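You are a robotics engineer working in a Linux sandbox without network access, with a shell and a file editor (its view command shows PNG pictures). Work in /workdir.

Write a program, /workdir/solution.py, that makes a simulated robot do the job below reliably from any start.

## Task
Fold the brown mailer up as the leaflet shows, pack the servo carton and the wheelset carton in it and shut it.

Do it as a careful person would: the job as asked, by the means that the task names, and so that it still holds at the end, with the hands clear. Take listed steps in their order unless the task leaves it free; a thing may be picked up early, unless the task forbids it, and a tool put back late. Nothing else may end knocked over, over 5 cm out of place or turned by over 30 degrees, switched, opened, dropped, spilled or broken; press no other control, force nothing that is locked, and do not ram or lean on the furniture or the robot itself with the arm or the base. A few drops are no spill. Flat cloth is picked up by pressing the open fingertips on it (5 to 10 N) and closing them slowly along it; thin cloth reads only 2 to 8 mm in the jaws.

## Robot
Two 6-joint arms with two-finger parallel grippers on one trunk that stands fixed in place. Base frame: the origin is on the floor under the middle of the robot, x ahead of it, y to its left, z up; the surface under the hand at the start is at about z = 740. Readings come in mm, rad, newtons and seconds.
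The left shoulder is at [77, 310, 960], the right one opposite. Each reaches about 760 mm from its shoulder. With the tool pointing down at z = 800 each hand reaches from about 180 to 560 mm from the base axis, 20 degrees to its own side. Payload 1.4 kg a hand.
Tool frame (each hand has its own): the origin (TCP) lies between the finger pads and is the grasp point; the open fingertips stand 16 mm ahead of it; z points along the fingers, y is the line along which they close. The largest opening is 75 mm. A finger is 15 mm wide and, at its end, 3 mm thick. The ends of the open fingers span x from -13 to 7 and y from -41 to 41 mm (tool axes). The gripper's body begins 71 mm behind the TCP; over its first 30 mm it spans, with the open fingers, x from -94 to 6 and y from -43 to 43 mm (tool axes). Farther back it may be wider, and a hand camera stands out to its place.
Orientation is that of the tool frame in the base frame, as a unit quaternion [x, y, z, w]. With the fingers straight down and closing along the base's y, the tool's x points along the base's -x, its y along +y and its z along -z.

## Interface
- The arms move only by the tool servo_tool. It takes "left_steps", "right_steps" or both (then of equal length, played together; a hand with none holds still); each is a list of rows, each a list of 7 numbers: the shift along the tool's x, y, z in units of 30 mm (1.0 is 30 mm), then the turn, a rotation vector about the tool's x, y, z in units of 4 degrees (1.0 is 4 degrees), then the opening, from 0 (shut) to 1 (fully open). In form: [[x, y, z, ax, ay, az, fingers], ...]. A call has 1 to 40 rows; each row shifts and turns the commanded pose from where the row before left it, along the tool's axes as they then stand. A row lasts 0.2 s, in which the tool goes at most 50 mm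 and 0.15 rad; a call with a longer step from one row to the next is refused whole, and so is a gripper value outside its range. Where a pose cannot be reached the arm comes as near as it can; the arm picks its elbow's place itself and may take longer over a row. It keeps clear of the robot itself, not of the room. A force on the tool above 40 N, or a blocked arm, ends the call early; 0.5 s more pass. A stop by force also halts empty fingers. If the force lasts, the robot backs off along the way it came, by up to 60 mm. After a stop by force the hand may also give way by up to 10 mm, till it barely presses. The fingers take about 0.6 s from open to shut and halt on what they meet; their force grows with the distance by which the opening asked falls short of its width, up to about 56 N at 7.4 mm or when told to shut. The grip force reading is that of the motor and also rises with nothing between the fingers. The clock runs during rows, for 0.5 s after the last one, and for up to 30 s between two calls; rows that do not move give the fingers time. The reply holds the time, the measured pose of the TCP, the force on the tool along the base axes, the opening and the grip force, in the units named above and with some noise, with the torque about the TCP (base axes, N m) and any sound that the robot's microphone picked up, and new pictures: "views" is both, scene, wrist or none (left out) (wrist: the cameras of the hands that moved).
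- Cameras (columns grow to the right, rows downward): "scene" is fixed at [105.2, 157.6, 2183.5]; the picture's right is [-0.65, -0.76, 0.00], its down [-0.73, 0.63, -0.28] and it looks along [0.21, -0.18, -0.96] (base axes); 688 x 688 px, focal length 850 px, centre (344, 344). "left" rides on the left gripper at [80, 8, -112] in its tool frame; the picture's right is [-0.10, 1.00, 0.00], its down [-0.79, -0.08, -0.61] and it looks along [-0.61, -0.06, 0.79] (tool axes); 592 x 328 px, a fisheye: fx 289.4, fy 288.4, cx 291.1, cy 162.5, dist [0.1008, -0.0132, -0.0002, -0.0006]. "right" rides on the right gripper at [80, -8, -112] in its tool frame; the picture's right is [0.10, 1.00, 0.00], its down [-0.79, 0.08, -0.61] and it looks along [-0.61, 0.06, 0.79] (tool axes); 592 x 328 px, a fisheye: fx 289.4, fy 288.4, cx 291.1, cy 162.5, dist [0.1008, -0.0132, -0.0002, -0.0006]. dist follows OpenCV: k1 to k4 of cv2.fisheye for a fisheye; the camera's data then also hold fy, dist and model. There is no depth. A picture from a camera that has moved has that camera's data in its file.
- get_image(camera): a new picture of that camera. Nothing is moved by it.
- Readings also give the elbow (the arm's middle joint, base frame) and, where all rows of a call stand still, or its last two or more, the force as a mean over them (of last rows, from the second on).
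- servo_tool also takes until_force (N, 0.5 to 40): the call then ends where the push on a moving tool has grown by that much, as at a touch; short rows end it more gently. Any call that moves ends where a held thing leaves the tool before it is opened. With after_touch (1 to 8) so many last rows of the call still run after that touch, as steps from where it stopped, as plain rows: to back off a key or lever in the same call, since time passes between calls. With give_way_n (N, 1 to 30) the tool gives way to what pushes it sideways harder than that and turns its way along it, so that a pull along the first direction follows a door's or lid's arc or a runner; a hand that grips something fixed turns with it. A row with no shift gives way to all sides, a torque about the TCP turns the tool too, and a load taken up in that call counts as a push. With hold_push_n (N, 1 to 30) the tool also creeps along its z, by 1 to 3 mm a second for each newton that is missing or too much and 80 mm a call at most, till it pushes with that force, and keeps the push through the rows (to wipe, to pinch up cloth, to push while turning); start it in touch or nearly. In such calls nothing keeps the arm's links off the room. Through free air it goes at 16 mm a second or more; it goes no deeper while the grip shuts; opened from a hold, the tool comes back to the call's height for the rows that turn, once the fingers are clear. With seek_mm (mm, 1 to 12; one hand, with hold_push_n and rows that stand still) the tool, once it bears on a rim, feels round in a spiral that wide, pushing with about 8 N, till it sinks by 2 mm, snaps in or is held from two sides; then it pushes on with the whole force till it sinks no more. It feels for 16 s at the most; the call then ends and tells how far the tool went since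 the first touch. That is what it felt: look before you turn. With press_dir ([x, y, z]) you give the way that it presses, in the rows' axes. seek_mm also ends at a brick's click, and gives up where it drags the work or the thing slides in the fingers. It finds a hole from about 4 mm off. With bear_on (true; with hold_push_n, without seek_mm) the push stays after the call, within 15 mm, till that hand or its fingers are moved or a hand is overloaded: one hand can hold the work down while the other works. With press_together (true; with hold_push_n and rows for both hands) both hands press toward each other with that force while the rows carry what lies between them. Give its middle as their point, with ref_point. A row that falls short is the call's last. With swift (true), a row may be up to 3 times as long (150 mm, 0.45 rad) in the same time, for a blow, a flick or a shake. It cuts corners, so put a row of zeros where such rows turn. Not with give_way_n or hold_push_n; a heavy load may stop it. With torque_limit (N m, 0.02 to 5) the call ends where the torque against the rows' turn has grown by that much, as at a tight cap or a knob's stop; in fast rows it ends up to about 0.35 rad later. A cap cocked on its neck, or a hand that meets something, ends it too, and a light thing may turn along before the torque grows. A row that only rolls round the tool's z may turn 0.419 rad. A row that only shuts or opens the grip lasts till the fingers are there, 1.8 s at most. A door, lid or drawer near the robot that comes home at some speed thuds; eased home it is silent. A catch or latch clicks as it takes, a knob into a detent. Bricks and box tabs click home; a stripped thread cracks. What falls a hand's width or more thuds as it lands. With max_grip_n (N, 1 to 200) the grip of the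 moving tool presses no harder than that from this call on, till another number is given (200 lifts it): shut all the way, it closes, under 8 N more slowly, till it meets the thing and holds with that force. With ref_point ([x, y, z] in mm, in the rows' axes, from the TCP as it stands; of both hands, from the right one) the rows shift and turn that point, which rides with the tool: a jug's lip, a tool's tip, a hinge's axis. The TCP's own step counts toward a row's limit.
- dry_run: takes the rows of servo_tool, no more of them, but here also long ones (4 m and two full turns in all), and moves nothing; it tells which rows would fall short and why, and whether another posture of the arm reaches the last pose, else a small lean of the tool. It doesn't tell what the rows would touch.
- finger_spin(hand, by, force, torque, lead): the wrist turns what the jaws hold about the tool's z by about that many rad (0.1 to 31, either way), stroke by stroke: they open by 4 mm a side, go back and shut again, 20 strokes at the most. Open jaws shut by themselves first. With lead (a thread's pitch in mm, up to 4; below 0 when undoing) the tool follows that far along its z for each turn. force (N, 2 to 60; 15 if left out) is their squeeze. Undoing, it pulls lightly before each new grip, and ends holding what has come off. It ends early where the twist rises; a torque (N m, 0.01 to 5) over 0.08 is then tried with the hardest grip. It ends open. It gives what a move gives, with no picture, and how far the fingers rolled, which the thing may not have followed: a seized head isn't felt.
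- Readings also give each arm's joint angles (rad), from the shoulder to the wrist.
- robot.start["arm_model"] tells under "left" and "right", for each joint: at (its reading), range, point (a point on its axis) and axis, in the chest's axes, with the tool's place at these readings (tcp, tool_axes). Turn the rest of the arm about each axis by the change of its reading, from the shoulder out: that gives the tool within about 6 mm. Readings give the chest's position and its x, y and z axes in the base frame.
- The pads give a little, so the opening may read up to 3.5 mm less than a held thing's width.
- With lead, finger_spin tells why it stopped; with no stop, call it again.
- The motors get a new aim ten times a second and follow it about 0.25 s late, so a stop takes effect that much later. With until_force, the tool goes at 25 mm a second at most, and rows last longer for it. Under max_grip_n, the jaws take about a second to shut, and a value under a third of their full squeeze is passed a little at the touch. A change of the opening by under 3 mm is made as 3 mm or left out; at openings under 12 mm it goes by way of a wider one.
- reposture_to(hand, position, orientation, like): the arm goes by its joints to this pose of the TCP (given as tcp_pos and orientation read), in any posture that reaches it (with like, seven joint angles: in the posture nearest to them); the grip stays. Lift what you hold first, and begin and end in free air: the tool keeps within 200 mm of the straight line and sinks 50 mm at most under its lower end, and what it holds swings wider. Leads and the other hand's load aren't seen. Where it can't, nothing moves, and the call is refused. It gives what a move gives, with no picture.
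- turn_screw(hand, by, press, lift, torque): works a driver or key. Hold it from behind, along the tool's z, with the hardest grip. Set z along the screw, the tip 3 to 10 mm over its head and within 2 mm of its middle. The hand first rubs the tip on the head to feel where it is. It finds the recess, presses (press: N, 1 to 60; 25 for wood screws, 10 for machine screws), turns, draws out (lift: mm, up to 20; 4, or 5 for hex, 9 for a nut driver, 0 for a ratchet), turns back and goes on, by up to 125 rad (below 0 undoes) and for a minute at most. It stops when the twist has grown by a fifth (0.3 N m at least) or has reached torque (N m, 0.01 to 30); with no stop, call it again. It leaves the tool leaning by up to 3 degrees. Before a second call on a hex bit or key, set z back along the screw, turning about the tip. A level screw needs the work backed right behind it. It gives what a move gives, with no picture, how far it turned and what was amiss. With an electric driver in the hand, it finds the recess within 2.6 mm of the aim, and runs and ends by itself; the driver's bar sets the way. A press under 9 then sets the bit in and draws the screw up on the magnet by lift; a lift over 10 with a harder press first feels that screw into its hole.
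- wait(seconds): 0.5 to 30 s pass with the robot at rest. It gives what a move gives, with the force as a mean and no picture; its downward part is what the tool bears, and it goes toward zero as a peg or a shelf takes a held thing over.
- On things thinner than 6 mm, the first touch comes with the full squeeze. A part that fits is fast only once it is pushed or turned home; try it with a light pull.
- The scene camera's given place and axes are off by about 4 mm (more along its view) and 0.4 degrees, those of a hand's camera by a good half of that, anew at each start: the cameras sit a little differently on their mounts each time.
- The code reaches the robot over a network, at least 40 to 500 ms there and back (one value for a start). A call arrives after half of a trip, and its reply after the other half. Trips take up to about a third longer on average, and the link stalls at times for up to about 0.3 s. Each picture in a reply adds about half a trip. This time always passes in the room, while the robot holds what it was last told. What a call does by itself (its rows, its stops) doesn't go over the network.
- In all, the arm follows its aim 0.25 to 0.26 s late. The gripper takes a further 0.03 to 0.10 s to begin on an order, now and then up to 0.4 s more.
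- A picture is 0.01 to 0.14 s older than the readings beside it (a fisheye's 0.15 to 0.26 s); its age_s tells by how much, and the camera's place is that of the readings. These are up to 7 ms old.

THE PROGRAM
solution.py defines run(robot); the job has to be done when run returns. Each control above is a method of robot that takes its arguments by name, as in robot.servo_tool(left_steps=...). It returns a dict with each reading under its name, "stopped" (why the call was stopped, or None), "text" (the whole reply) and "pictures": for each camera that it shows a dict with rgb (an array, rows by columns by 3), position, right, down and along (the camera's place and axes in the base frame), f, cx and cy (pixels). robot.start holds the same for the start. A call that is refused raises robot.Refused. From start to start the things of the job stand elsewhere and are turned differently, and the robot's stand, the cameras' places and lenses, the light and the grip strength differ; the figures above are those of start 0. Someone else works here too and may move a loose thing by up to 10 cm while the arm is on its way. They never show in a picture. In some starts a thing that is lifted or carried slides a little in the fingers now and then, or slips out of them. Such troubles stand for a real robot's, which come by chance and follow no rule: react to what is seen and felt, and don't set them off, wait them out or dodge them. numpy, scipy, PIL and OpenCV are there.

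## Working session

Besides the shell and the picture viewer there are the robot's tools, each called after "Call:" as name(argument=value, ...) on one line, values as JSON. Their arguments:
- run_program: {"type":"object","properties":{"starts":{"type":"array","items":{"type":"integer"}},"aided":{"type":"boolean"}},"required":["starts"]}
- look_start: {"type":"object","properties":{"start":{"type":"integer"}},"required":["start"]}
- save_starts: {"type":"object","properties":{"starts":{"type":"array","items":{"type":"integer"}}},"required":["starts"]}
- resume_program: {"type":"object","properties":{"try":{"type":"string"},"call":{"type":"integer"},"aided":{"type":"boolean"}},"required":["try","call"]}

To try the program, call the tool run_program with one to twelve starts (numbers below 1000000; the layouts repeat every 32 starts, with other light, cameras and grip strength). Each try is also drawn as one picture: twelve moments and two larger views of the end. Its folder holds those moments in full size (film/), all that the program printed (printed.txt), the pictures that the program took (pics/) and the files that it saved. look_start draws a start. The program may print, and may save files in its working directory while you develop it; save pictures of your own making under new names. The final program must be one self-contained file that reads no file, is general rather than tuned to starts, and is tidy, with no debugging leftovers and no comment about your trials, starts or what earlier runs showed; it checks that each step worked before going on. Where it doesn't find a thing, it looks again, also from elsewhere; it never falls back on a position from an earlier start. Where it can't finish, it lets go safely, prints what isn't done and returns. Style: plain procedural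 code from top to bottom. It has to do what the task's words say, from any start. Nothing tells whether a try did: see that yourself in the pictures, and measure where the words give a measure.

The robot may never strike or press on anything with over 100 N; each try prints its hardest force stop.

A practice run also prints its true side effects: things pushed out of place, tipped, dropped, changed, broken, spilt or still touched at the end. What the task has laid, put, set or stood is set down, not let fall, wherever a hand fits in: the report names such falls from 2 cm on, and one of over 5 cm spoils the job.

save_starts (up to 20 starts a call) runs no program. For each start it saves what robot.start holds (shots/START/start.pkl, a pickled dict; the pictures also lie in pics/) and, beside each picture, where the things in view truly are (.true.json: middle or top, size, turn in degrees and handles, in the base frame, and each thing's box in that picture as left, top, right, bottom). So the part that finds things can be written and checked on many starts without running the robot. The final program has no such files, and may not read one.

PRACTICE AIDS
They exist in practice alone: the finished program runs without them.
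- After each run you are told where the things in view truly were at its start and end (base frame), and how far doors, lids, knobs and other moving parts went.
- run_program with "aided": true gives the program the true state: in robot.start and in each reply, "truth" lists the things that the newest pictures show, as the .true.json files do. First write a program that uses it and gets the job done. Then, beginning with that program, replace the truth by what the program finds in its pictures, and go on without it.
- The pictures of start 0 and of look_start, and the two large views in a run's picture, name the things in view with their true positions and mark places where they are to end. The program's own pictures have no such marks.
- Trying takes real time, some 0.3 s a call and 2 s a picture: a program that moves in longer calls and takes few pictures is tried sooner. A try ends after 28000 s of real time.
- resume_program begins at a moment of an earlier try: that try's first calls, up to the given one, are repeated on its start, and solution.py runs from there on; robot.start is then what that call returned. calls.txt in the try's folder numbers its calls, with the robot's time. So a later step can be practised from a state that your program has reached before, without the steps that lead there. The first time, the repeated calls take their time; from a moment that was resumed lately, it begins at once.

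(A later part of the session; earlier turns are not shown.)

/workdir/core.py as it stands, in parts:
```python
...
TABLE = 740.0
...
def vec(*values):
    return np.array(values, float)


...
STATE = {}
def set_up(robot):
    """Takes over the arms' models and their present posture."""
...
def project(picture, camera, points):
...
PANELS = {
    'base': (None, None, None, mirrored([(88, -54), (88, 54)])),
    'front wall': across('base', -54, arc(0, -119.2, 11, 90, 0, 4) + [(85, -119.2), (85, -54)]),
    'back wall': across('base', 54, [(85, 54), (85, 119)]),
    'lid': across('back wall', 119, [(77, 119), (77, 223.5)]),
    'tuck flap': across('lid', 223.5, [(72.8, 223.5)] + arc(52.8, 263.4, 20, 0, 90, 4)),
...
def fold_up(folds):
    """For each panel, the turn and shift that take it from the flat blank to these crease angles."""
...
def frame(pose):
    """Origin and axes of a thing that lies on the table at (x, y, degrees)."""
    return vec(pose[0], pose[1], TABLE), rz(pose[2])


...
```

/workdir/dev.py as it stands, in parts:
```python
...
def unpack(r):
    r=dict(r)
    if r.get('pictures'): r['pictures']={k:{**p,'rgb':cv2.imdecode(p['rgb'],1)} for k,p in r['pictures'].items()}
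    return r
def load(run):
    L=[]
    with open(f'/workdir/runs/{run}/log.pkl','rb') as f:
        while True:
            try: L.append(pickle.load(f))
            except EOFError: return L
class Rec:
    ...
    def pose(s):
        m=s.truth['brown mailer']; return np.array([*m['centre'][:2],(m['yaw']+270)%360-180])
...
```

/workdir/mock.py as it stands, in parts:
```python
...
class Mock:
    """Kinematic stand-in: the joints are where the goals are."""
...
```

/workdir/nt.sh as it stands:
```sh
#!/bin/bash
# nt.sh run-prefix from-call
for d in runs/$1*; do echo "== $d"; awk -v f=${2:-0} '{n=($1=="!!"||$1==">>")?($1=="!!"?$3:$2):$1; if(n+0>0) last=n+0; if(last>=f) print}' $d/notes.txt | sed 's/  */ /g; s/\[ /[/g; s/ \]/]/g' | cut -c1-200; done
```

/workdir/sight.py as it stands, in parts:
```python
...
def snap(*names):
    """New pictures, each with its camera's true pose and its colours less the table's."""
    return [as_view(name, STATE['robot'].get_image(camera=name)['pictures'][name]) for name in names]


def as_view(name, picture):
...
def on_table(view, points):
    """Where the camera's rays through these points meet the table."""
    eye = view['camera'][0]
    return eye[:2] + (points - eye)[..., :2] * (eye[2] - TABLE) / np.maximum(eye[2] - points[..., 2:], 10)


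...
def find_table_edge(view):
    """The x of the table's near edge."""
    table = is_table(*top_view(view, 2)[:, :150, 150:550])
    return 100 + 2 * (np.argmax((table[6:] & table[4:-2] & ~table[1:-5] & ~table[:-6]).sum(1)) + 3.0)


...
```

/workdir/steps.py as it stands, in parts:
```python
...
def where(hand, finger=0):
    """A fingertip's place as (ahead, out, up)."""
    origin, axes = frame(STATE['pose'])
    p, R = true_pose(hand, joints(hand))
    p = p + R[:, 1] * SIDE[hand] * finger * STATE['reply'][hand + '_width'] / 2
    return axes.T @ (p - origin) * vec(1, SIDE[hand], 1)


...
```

Call:
run_program(starts=[15,2], aided=true)

```text
start 15: the program ran to its end; ended at 392 s after 195 calls; force stops 0; side effects: swap box front is still touched; picture: runs/040_start15/film.png
truly, at the start (base frame, mm): brown mailer middle [466.0, -48.0, 741.0], turned -102.0 degrees; servo carton middle [497.0, 254.0, 750.0], turned 159.0 degrees; brown mailer inside top [470.0, -49.0, 743.0], turned -102.0 degrees; wheelset carton middle [537.0, -374.0, 749.0], turned 172.0 degrees; brown mailer left front ear middle [407.0, 76.0, 741.0], turned to -0.0 degrees (shut 90.0, open 0.0); brown mailer front wall middle [382.0, -30.0, 741.0], turned to 0.0 degrees (shut 90.0, open 0.0); brown mailer left outer wall middle [492.0, 70.0, 741.0], turned to -0.0 degrees (shut 90.0, open 0.0); brown mailer left wall top middle [500.0, 105.0, 741.0], turned to 0.0 degrees (shut 90.0, open 0.0); brown mailer left inner wall middle [508.0, 139.0, 741.0], turned to 0.0 degrees (shut 90.0, open 0.0); brown mailer right front ear middle [360.0, -136.0, 741.0], turned to -0.0 degrees (shut 90.0, open 0.0); brown mailer left back ear middle [573.0, 40.0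, 741.0], turned to 0.0 degrees (shut 90.0, open 0.0); brown mailer back wall middle [551.0, -67.0, 741.0], turned to -0.0 degrees (shut 90.0, open 0.0); brown mailer right outer wall middle [440.0, -167.0, 741.0], turned to -0.0 degrees (shut 90.0, open 0.0); brown mailer right inner wall middle [425.0, -236.0, 741.0], turned to 0.0 degrees (shut 90.0, open 0.0); brown mailer right wall top middle [433.0, -202.0, 741.0], turned to 0.0 degrees (shut 90.0, open 0.0); brown mailer right back ear middle [526.0, -173.0, 741.0], turned to 0.0 degrees (shut 90.0, open 0.0)
truly, at the end (base frame, mm): brown mailer middle [427.0, 5.0, 742.0], turned -90.0 degrees; servo carton middle [399.0, 397.0, 750.0], turned -180.0 degrees; wheelset carton middle [391.0, -397.0, 749.0], turned 180.0 degrees; brown mailer left front ear middle [396.0, 94.0, 772.0], turned to 80.5 degrees (shut 90.0, open 0.0); brown mailer front wall middle [373.0, 5.0, 774.0], turned to 90.8 degrees (shut 90.0, open 0.0); brown mailer right front ear middle [395.0, -90.0, 772.0], turned to 65.4 degrees (shut 90.0, open 0.0); brown mailer right lid wing middle [501.0, -96.0, 857.0], turned to 1.3 degrees (shut 90.0, open 0.0); brown mailer right back ear middle [487.0, -104.0, 772.0], turned to 1.2 degrees (shut 90.0, open 0.0); brown mailer left back ear middle [464.0, 97.0, 777.0], turned to 73.9 degrees (shut 90.0, open 0.0); brown mailer left outer wall middle [426.0, 126.0, 742.0], turned to 0.0 degrees (shut 90.0, open 0.0); brown mailer right outer wall middle [427.0, -116.0, 742.0], turned to 0.0 degrees (shut 90.0, open 0.0); brown mailer lid middle [501.0, 5.0, 857.0], turned to 4.2 degrees (shut 90.0, open 0.0); brown mailer right wall top middle [428.0, -152.0, 743.0], turned to 23.3 degrees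 (shut 90.0, open 0.0); brown mailer back wall middle [487.0, 5.0, 774.0], turned to 78.4 degrees (shut 90.0, open 0.0); brown mailer left wall top middle [426.0, 162.0, 742.0], turned to -0.1 degrees (shut 90.0, open 0.0); brown mailer right inner wall middle [428.0, -182.0, 760.0], turned to 6.9 degrees (shut 90.0, open 0.0)
truly, parts that move: brown mailer left front ear turns from 90 (shut) to 0 (open) degrees: -0 at the start, -10 to 146.1 on the way, 80.5 at the end; brown mailer front wall turns from 90 (shut) to 0 (open) degrees: 0 at the start, 0 to 139.8 on the way, 90.8 at the end; brown mailer left outer wall turns from 90 (shut) to 0 (open) degrees: -0 at the start, -0.8 to 3.1 on the way, 0 at the end; brown mailer left wall top turns from 90 (shut) to 0 (open) degrees: 0 at the start, -0.1 to 0.2 on the way, -0.1 at the end; brown mailer left inner wall turns from 90 (shut) to 0 (open) degrees: 0 at the start, 0 to 0.6 on the way, 0.1 at the end; brown mailer right front ear turns from 90 (shut) to 0 (open) degrees: -0 at the start, -10 to 150.1 on the way, 65.4 at the end; brown mailer left back ear turns from 90 (shut) to 0 (open) degrees: 0 at the start, -5.1 to 135.7 on the way, 73.9 at the end; brown mailer back wall turns from 90 (shut) to 0 (open) degrees: -0 at the start, -0 to 138.2 on the way, 78.4 at the end

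start 2: the program ran to its end; ended at 135 s after 63 calls; force stops 0; side effects: none; picture: runs/040_start2/film.png
truly, at the start (base frame, mm): brown mailer middle [355.0, 48.0, 741.0], turned -126.0 degrees; servo carton middle [379.0, 344.0, 750.0], turned -70.0 degrees; brown mailer inside top [359.0, 45.0, 743.0], turned -126.0 degrees; wheelset carton middle [441.0, -266.0, 749.0], turned 87.0 degrees; brown mailer right back ear middle [360.0, -90.0, 741.0], turned to 0.0 degrees (shut 90.0, open 0.0); brown mailer right outer wall middle [284.0, -50.0, 741.0], turned to -0.0 degrees (shut 90.0, open 0.0); brown mailer right wall top middle [263.0, -79.0, 741.0], turned to 0.0 degrees (shut 90.0, open 0.0); brown mailer right inner wall middle [243.0, -108.0, 741.0], turned to 0.0 degrees (shut 90.0, open 0.0); brown mailer back wall middle [426.0, -3.0, 741.0], turned to -0.0 degrees (shut 90.0, open 0.0); brown mailer right lid wing middle [435.0, -135.0, 741.0], turned to 0.0 degrees (shut 90.0, open 0.0); brown mailer right front ear middle [223.0, 9.0, 741.0], turned to -0.0 degrees (shut 90.0, open 0.0); brown mailer lid middle [494.0, -53.0, 741.0], turned to -0.0 degrees (shut 90.0, open 0.0); brown mailer front wall middle [286.0, 98.0, 741.0], turned to 0.0 degrees (shut 90.0, open 0.0); brown mailer left back ear middle [488.0, 86.0, 741.0], turned to 0.0 degrees (shut 90.0, open 0.0); brown mailer tuck flap middle [560.0, -101.0, 741.0], turned to -0.0 degrees (shut 90.0, open 0.0); brown mailer left outer wall middle [426.0, 146.0, 741.0], turned to -0.0 degrees (shut 90.0, open 0.0)
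truly, at the end (base frame, mm): brown mailer middle [355.0, 48.0, 741.0], turned -126.0 degrees; servo carton middle [399.0, 396.0, 750.0], turned 0.0 degrees; brown mailer inside top [359.0, 45.0, 743.0], turned -126.0 degrees; wheelset carton middle [441.0, -266.0, 749.0], turned 87.0 degrees; brown mailer right lid wing middle [435.0, -135.0, 741.0], turned to 0.0 degrees (shut 90.0, open 0.0); brown mailer right back ear middle [360.0, -90.0, 741.0], turned to 0.0 degrees (shut 90.0, open 0.0); brown mailer tuck flap middle [560.0, -101.0, 741.0], turned to -0.0 degrees (shut 90.0, open 0.0); brown mailer lid middle [494.0, -53.0, 741.0], turned to -0.0 degrees (shut 90.0, open 0.0); brown mailer right inner wall middle [243.0, -108.0, 741.0], turned to 0.0 degrees (shut 90.0, open 0.0); brown mailer right wall top middle [263.0, -79.0, 741.0], turned to 0.0 degrees (shut 90.0, open 0.0); brown mailer back wall middle [426.0, -3.0, 741.0], turned to -0.0 degrees (shut 90.0, open 0.0); brown mailer right outer wall middle [284.0, -50.0, 741.0], turned to -0.0 degrees (shut 90.0, open 0.0); brown mailer left lid wing middle [553.0, 29.0, 741.0], turned to 0.0 degrees (shut 90.0, open 0.0); brown mailer right front ear middle [223.0, 9.0, 741.0], turned to -0.0 degrees (shut 90.0, open 0.0); brown mailer left back ear middle [488.0, 86.0, 741.0], turned to 0.0 degrees (shut 90.0, open 0.0); brown mailer left front ear middle [350.0, 186.0, 741.0], turned to -0.0 degrees (shut 90.0, open 0.0)
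truly, parts that move: brown mailer right back ear turns from 90 (shut) to 0 (open) degrees: 0 at the start, 0 to 0 on the way, 0 at the end; brown mailer right outer wall turns from 90 (shut) to 0 (open) degrees: -0 at the start, -0 to -0 on the way, -0 at the end; brown mailer right wall top turns from 90 (shut) to 0 (open) degrees: 0 at the start, 0 to 0 on the way, 0 at the end; brown mailer right inner wall turns from 90 (shut) to 0 (open) degrees: 0 at the start, 0 to 0 on the way, 0 at the end; brown mailer back wall turns from 90 (shut) to 0 (open) degrees: -0 at the start, -0 to -0 on the way, -0 at the end; brown mailer right lid wing turns from 90 (shut) to 0 (open) degrees: 0 at the start, 0 to 0 on the way, 0 at the end; brown mailer right front ear turns from 90 (shut) to 0 (open) degrees: -0 at the start, -0 to -0 on the way, -0 at the end; brown mailer lid turns from 90 (shut) to 0 (open) degrees: -0 at the start, -0 to -0 on the way, -0 at the end
```

```bash
cd /workdir && ./nt.sh 040_start2 15 | cut -c1-150; ./nt.sh 040_start15 15 | awk '$1+0<62 || $1+0>138' | cut -c1-170
```

```text
== runs/040_start2
17 69 hover [383.8 347.6 -69.2] (array([379.5, 348.9, -70.9]), array([72., 44., 20.])) l [-157.1 254.9 82.9] f [0.2 -0.1 0.7]
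20 76 took 42.8 11.9 l [-153.4 260. 11.6] f [0.2 -0.3 -2.4] [355. 48. -36.] 
24 83 put 42.8 l [-174.7 305.5 11.5] f [1.3 1. -4.2] [355. 48. -36.] 
30 94 hover [447.9 -263.5 266.5] None r [250.5 204.1 82.6] f [0.2 0.5 3.]
37 104 hover [447.8 -263.6 86.6] None r [252.3 206.7 81.1] f [-0. 0.2 2.3] MISS 5.7
44 113 hover [447.8 -263.6 86.5] None r [254.3 204.1 83.8] f [-0.1 0.2 2.1] MISS 5.7
51 123 hover [447.8 -263.6 86.5] None r [251.3 204.4 81.5] f [0.2 0.4 3.2] MISS 5.7
58 133 hover [447.7 -263.6 86.6] None r [254.1 205.8 80.8] f [-0.1 0.1 1.9] MISS 5.7
63 135 hover [442.9 -266.7 87.7] None r [252.7 208.9 82.] f [-0.3 0.3 1.8]
STOP the wheelset carton could not be gripped
== runs/040_start15
17 70 hover [494.4 255.5 -20.6] (array([492.8, 257.6, -19.9]), array([72., 44., 20.])) l [-36.8 299.8 82.5] f [-0.2 0.4 1.2]
20 76 took 43.4 6.5 l [-32.1 306.6 8.9] f [-0.2 -0.1 0.3] [466. -48. -12.] 
24 82 put 43.4 l [-161.7 422.2 8.6] f [1.2 0.6 -2.4] [466. -48. -12.] 
30 90 hover [537.1 -374.2 -7.9] (array([538.6, -375.3, -8.5]), array([80., 38., 19.])) r [137.1 301.9 84.8] f [0.4 0.3 -0.3]
33 97 took 37.6 8.2 r [147.4 305.7 6.8] f [-0.3 -0.1 0.4] [466. -48. -12.] 
37 102 put 37.4 r [7.1 358.3 6.3] f [0.8 -0.1 -1.1] [466. -48. -12.] 
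41 108 [466. -48. -12.] 
45 115 down l [-69.3 54.3 2.2] f [-0.1 0.8 -3.4]
45 115 down r [46.1 69.8 3.6] f [-0.1 0.5 -3.5]
short [-3.6 -5.1 0.] [-1.8 -0.6 -0.]
short [-3.2 -5.1 0.] [-1.4 -0.6 -0.]
50 123 dragged [412. 14. -48.] 
53 127 down l [-90.1 17.4 2.1] f [0.3 -0.1 -4.2]
53 127 down r [77. 40.3 4.2] f [0. -1.1 -6.4]
short [-1. 3.2 -0.] [-1.7 -3. -0.]
56 131 dragged [409. 29. -67.] 
59 135 down l [-89.7 7.5 2.6] f [0.6 0.2 -5.]
59 135 down r [83.7 34.1 3.8] f [-0.8 -1.6 -7.5]
short [2.4 3.6 0.] [-5.9 -3.7 -0.]
short [2. 2.6 0.] [1.3 -3. -0.]
short [0.4 0.7 0.] [-4.2 -0.7 -0.]
short [0.3 0.6 -0.] [0.1 -1.3 -0.]
139 281 ear polar 139 34 l [-31.6 59.1 19.9] f [-0.3 -2.1 -1.3] [422. -1. -1.] BW=75.0 FW=91.0 LFE=146.1
140 283 ear done l [-32.2 170.7 38.2] f [-0.4 -0.1 -0.3] [422. -1. -1.] BW=75.0 FW=91.1 LFE=80.6 lid=3.7
143 292 ear polar 131 32 l [34. 63.9 23.7] f [0.7 -0.9 -0.5] [422. -1. 0.] BW=64.3 FW=91.2 LBE=135.7 LFE=80.6 lid=3.7
144 294 ear done l [34.7 172.7 38.3] f [-0.3 -1.2 -0.7] [422. -1. 0.] BW=64.3 FW=91.3 LBE=73.9 LFE=80.6
145 294 ears [422. -1. 0.] BW=64.3 FW=91.3 LBE=73.9 LFE=80.6
150 301 [422. -1. 0.] BW=64.3 LBE=73.9 LFE=80.6
157 314 pinched 2.7 l [-57.4 49. 47.8] f [-0.2 -0.1 0.7] [429. 1. -1.] BW=64.8 FW=81.4 LBE=73.9 LFE=80.6 lid=3.7
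159 315 [427. 1. 0.] BW=65.0 FW=89.1 LBE=73.9 LFE=80.6 lid=3.7
162 324 ear polar 144 35 r [-33.3 56.9 21.2] f [0.2 -1.8 -1.5] [427. 1. 0.] BW=65.0 FW=89.1 LBE=73.9 LFE=80.6 RFE=150.1
163 326 ear done r [-30.7 170.9 39.] f [-0.5 -0. -0.] [427. 1. 0.] BW=65.0 FW=89.2 LBE=73.9 LFE=80.6 RFE=82.7
166 334 ear polar 139 32 r [37. 61.2 27.2] f [0.3 0.1 0.1] [429. 4. 1.] BW=65.1 FW=89.7 LBE=73.9 LFE=80.6 lid=3.6 RFE=82.7
167 337 ear done r [36.2 173.5 39.2] f [-0.1 -1.5 -0.8] [429. 4. 1.] BW=65.1 FW=89.8 LBE=73.9 LFE=80.6 RFE=82.7
169 341 nudged r [40.9 117.2 118.2] f [-0.9 0.4 0.3] [427. 3. 0.] BW=92.7 FW=90.7 LBE=73.9 LFE=80.6 lid=5.4 RFE=82.7 RLW=9.9
171 345 nudge done r [92. 172. 116.] f [-0.6 -0.3 0.1] [427. 3. 0.] BW=80.1 FW=89.9 LBE=73.9 LFE=80.6 lid=4.6 RFE=82.7
172 345 ears [427. 3. 0.] BW=80.1 FW=89.9 LBE=73.9 LFE=80.6 lid=4.6 RFE=82.7
176 352 edge r [-3.7 231.7 -1.8] f [0.4 -7.2 -6.7] [427. 3. 0.] 
177 ~ RIW=26 RWT=34
177 354 peel 28 polar 31 117 r [1.1 187.9 58.6] f [-0. -2.1 0.5] [427. 5. 1.] 
178 ~ RIW=6 RWT=10
178 356 off r [-3.7 251.9 28.5] f [0.1 -0.5 -0.5] [427. 5. 1.] 
180 ~ RIW=8 RWT=12
180 360 under r [-3.4 201.2 0.9] f [0.1 -0.5 -0.] [427. 5. 0.] 
181 ~ BW=78 RIW=7 RWT=23
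181 362 up polar 61 105 r [-0.2 139.2 92.9] f [0.2 0.4 0.9] [427. 5. 0.] 
182 364 up polar 88 107 r [-3.7 91.2 108.5] f [0.4 -0.2 -0.4] [427. 5. 0.] 
183 366 roll r [-6.6 82.5 54.3] f [0.5 -0.7 -1.] [427. 5. 0.] 
184 369 roll r [2.2 72.5 61.6] f [0.5 -0.2 -1.2] [427. 5. 0.] 
185 370 roll r [3.9 68.2 42.2] f [-0.7 0.6 1.8] [427. 5. 0.] 
186 ~ RFE=68
186 372 roll r [4. 77.2 25.6] f [-1. 0.5 2.9] [427. 5. 0.] 
187 ~ RFE=70
187 375 squeezed 0.0 r [28. 86. 10.2] f [-1.6 0.1 2.7] [427. 5. 0.] 
188 ~ FW=91 RFE=67
188 377 palm 0.0 24.6 lean 53.1 r [36.9 89.1 19.] f [-3.2 -0.5 -3.5] [427. 5. 0.] 
189 ~ FW=93
189 380 palm 0.0 24.7 lean 53.3 r [36.3 90.1 16.] f [-2.7 -0.3 -9.3] [427. 5. 0.] 
190 382 palm 0.0 25.2 lean 53.1 r [33.4 91.8 12.9] f [-1.5 -0.1 -14.4] [427. 5. 0.] 
191 384 palm 0.0 25.1 lean 52.9 r [32.4 92.6 9.5] f [-1.8 0.3 -17.1] [427. 5. 0.] 
192 ~ RFE=66
192 385 palm 0.0 25.1 lean 52.6 r [30.8 94. 6.9] f [-2.2 0.5 -18.9] [427. 5. 0.] 
193 ~ RFE=64
193 387 palm 0.0 25.2 lean 52.6 r [30.3 94.4 6.4] f [-1.6 0.6 -21.4] [427. 5. 0.] 
194 ~ FW=91 RFE=61
195 ~ RFE=65
195 392 side done r [1.6 85.2 91.] f [-1.3 0.3 1.6] [427. 5. 0.] 
STOP no click
```

```bash
cd /workdir && python3 - <<'E'
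import dev,cv2,numpy as np
L=dev.load('040_start2'); M=dev.load('040_start15')
ims=[dev.unpack(r)['pictures'] for r in (L[30][2],L[17][2],M[30][2],M[164][2] if M[164][2].get('pictures') else M[163][2],M[166][2],M[167][2])]
T=[list(p.values())[-1]['rgb'][...,::-1] for p in ims]
cv2.imwrite('v/a.png',np.vstack([np.hstack(T[:3]),np.hstack(T[3:])]))
E
```

```text
(no output)
```

View /workdir/v/a.png

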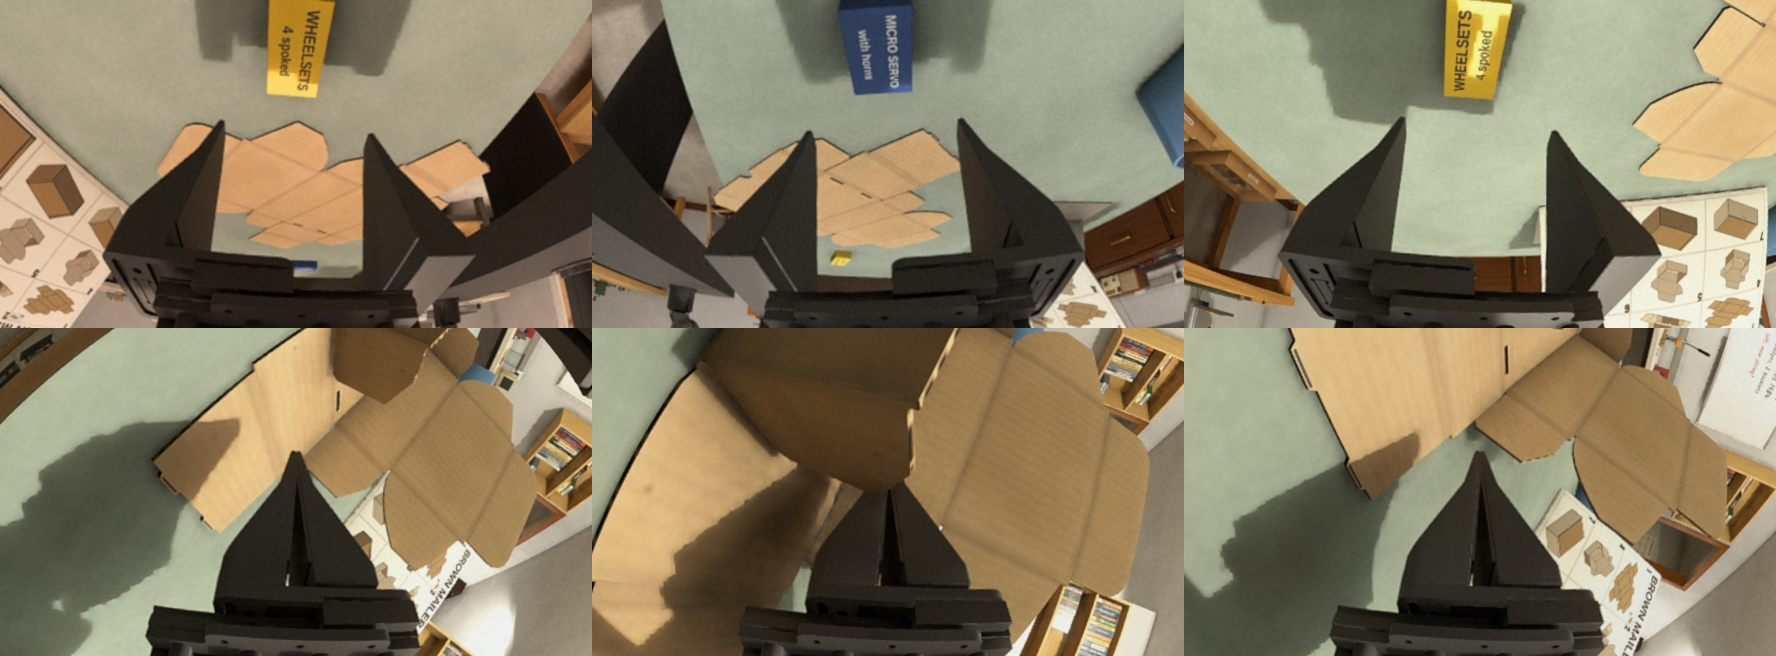

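```bash
cd /workdir && cat >> sight.py <<'E'


def card_map(view, centre):
    """For each square millimetre round a place: 1 where the view shows card, -1 where table, 0 where anything else."""
    X, Y = np.mgrid[-380:380, -380:380] + np.reshape(centre, (2, 1, 1))
    uv = project(view['picture'], view['camera'], np.dstack([X, Y, X * 0 + TABLE])).astype('f4')
    red, blue, light = cv2.remap(view['tones'], uv[..., 0], uv[..., 1], cv2.INTER_LINEAR, borderValue=(9, 9, 9)).transpose(2, 0, 1)
    known = (np.abs(blue + .9 * red) < .11 + .3 * np.clip(red, 0, 1)) & (np.abs(red - .2) < .3) & (light > -1.3)
    known &= X > STATE['edge'] + 3
    return np.float32(np.clip((red - .12) / .08, -1, 1) * known)


def silhouette(view, centre, pose, folds):
    """The mailer's shape on that map."""
    origin, axes = frame(pose)
    mask = np.zeros((760, 760), 'u1')
    for name, (R, t) in fold_up(folds).items():
        spots = on_table(view, SLABS[name] @ (axes @ R).T + origin + axes @ t) - centre + 380
        cv2.fillConvexPoly(mask, cv2.convexHull(np.int32(spots[:, ::-1] * 16)), 1, shift=4)
    return mask


def fit_mailer(view, pose, folds, loose, reach=8):
    """The pose and the loose creases' angles that explain a view best, and the area that they leave unexplained."""
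    centre = np.round(pose[:2])
    cards = card_map(view, centre)
    start = np.r_[pose, [folds.get(name, 0) for name in loose]]
    spread = np.r_[reach, reach, reach / 2, list(loose.values())]

    def cost(x):
        mask = silhouette(view, centre, x[:3], {**folds, **dict(zip(loose, x[3:]))})
        return 25 * (((x - start) / spread) ** 2).sum() - cv2.mean(cards, mask)[0] * cv2.countNonZero(mask)

    x, least = start, cost(start)
    for step in np.geomspace(1.6, .04, 9):
        for _ in range(6):
            before = x
            for change in [*np.diag(spread * step), None]:
                change = x - before if change is None else change
                for trial in (x + change, x - change):
                    value = cost(trial)
                    if value < least - 1e-6:
                        x, least = trial, value
                        break
            if x is before:
                break
    folds = {**folds, **dict(zip(loose, x[3:]))}
    mask = silhouette(view, centre, x[:3], folds)
    near = cv2.dilate(mask, np.ones((61, 61)))
    wrong = np.uint8(np.where(mask, cards < -.5, near & (cards > .5)))
    STATE['dbg'] = cards, mask
    return x[:3], folds, cv2.countNonZero(cv2.erode(wrong, np.ones((5, 5)))), least
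E
cat >> core.py <<'E'


SLABS = {name: np.array([(*corner, z) for corner in panel[3] for z in (0, 3)]) for name, panel in PANELS.items()}
E
cat > tt.py <<'E'
import dev,sys,time,mock
from sight import *
run=sys.argv[1]; L=dev.load(run); m=mock.Mock(); m.start=dev.unpack(L[0][2]); set_up(m)
truth={}; rng=np.random.default_rng(0); T=[]
lo,hi=int(sys.argv[2]),int(sys.argv[3])
for n,(name,kw,r) in enumerate(L):
    for x in r.get('truth') or []: truth[x['name'].replace('brown mailer ','')]=x
    if 'scene' not in (r.get('pictures') or {}) or (name!='get_image' and n): continue
    v=as_view('scene',dev.unpack(r)['pictures']['scene'])
    if n<3: STATE['edge']=find_table_edge(v)
    if not lo<=n<=hi: continue
    mm=truth['brown mailer']; pose=vec(*mm['centre'][:2],(mm['yaw']+270)%360-180); folds={k:x['now'] for k,x in truth.items() if 'now' in x}
    loose={k:12 for k in ('front wall','back wall') if folds.get(k,0)>3}
    f0={**folds,**{k:folds[k]+rng.uniform(-12,12) for k in loose}}
    t=time.time(); p,f,wrong,_=fit_mailer(v,pose+rng.uniform(-1,1,3)*[15,15,6],f0,loose)
    print(n,pose,p-pose,[(round(folds[k]),round(f[k]-folds[k])) for k in loose],wrong,'%.1fs'%(time.time()-t))
    c,mask=STATE['dbg']; im=np.uint8(np.dstack([c*100+128]*3)); cv2.drawContours(im,cv2.findContours(mask,cv2.RETR_LIST,1)[0],-1,(0,0,255),1)
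    im=cv2.resize(im[::-1,::-1][100:660,100:660],(400,400),interpolation=cv2.INTER_AREA); cv2.putText(im,str(n),(3,18),0,.6,(0,255,255),2); T.append(im)
T=T[::max(1,len(T)//8)][:8]; T+=[T[0]*0]*(8-len(T))
cv2.imwrite('v/a.png',np.vstack([np.hstack(T[:4]),np.hstack(T[4:])]))
E
python3 tt.py 040_start15 40 200
```

```text
41 [466. -48. -12.] [-5.1  7.6 -0.5] [] 32 0.2s
50 [412.  14. -48.] [-5.8  8.7  0.5] [] 0 0.1s
56 [409.  29. -67.] [-5.1  8.5  0.2] [] 0 0.1s
63 [403.  35. -73.] [-6.1  8.6  0.5] [] 56 0.1s
70 [391.  39. -75.] [-6.   8.3  0.5] [] 35 0.1s
76 [391.  39. -75.] [-6.   8.8  0.5] [] 99 0.1s
83 [395.  36. -76.] [-3.7 12.4  0.3] [(7, -14)] 447 0.2s
94 [395.  36. -76.] [-6.1  8.3 -0. ] [(82, 0), (8, -1)] 8 0.2s
101 [395.  36. -76.] [-6.1  8.6 -0. ] [(82, 0), (8, -1)] 31 0.2s
111 [394.  38. -76.] [-4.8  7.4 -0.2] [(82, -1), (80, 5)] 12 0.2s
121 [415.  43. -23.] [13.8  2.1 -4.6] [(81, -21), (78, 33)] 1383 0.2s
134 [422.   0.   0.] [-6.3  7.4 -0.3] [(82, 0), (75, -1)] 0 0.2s
145 [422.  -1.   0.] [-5.7  8.4 -0.3] [(91, 2), (64, 0)] 0 0.2s
150 [422.  -1.   0.] [-11.1   9.7  -1.3] [(83, 14), (64, -2)] 139 0.2s
159 [427.   1.   0.] [-6.7  7.2 -0.2] [(89, 7), (65, -1)] 0 0.2s
172 [427.   3.   0.] [-4.6  7.1 -0. ] [(90, -4), (80, 0)] 0 0.2s
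```

View /workdir/v/a.png

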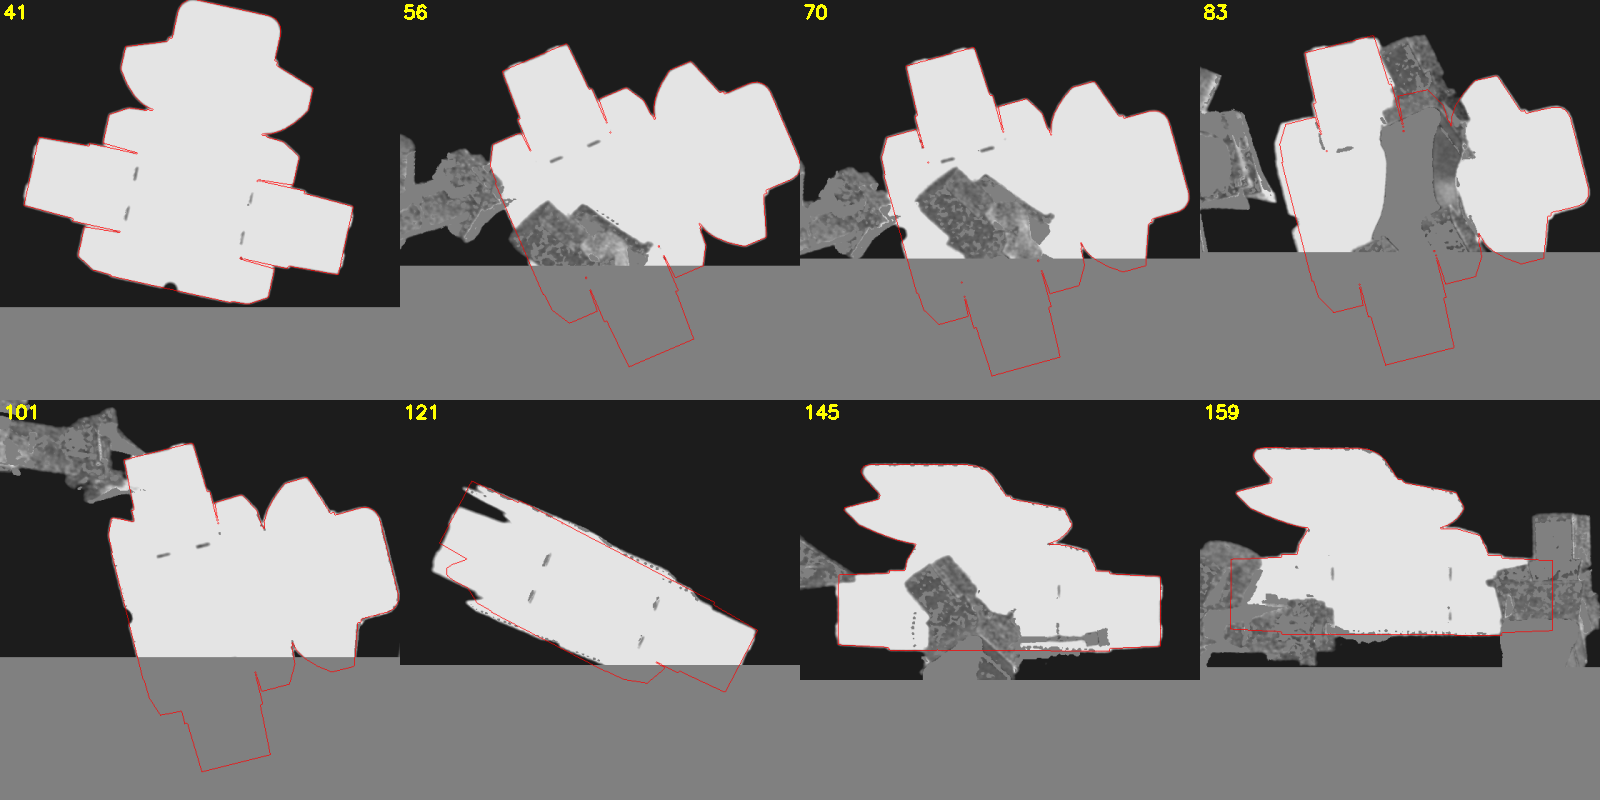

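```bash
cd /workdir && grep -h ">>\|!! stopped" runs/*/notes.txt | sed 's/[0-9.]\+/N/g' | cut -c1-330 | sort | uniq -c | sort -rn | head -20; python3 - <<'E'
import dev,glob,os
seen=0
for d in sorted(glob.glob('runs/0[012]*')):
    if not os.path.exists(d+'/log.pkl'): continue
    try: L=dev.load(d[5:])
    except Exception: continue
    for n,e in enumerate(L):
        try: r=e[2]
        except Exception: continue
        if isinstance(r,dict) and e[0]=='servo_tool' and ('short' in r.get('text','') or 'reach' in r.get('text','')) and seen<4:
            seen+=1; print(d,n,r['stopped'],[l for l in r['text'].split('\n') if 'short' in l or 'reach' in l])
E
```

```text
     58    >> N ['stops so far: N, the hardest at N N']
     11    >> N ['right hand out of reach, approached as far as the arm can: row N (row N: the arm would meet the other arm; short by N mm and N rad)']
     10    >> N ['left hand out of reach, approached as far as the arm can: row N (row N: the arm would meet the other arm; short by N mm and N rad)']
      7 !! stopped N stopped in row N (right hand): the held thing left the tool; the commanded 
      5 !! stopped N stopped in row N (right hand): the force on the tool passed its limit at N N (the readings are from after the stop); the commanded pose is now the measured one
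      4    >> N ['the right forearm leant on something, up to N N']
      4    >> N ['stops so far: N, the hardest at N N', 'stopped in row N (right hand): the force on the tool passed its limit at N N (the readings are from after the stop); the commanded pose is now the measured one']
      4    >> N ["right hand out of reach, approached as far as the arm can: row N (row N: the arm would meet the robot's body; short by N mm and N rad)"]
      2 !! stopped N stopped in row N (right hand): the force on the tool passed its limit at N N (the readings are from after th
      2 !! stopped N stopped in row N (right hand): the force on the tool passed its limit at N
      2 !! stopped N stopped in row N (left hand): the force on the tool passed its limit at N N (the readings are from after the stop); the commanded pose is now the measured one
      2 !! stopped N stopped in row N (left hand): the force on the tool passed its limit at N 
      2    >> N ['taken']
      2    >> N ['stops so far: N, the hardest at N N', 'stopped in row N (left hand): the force on the tool passed its limit at N N (the readings are from after the stop); the commanded pose is now the measured one']
      2    >> N ['heard: click, click']
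      1 !! stopped N stopped in row N (right hand): the held thing left the tool; the commanded pose is now the measured one
      1 !! stopped N stopped in row N (right hand): the force on the tool passed its limit at N N (the readings are from after the
      1 !! stopped N stopped in row N (right hand): the arm was blocked (forearm on something ou
      1 !! stopped N stopped in row N (right hand): the arm was blocked (forearm on something o
      1 !! stopped N stopped in row N (right hand): the arm was blocked (arm near the other arm
runs/008_start10 39 stopped in row 7 (right hand): the force on the tool passed its limit at 49 N (the readings are from after the stop); the commanded pose is now the measured one ["right hand out of reach, approached as far as the arm can: row 6 (row 6: the arm would meet the robot's body; short by 5.0 mm and 0.087 rad)"]
runs/019_start15 36 None ["left hand out of reach, approached as far as the arm can: row 8 (row 8: the arm would meet the robot's body; short by 10.0 mm and 0.017 rad)"]
runs/022_start15 32 None ['right hand out of reach, approached as far as the arm can: row 18 (row 18: the arm would meet the other arm; short by 7.0 mm and 0.035 rad)']
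runs/022_start15 33 None ['right hand out of reach, approached as far as the arm can: row 2 (row 2: the arm would meet the other arm; short by 34.0 mm and 0.035 rad)']
```

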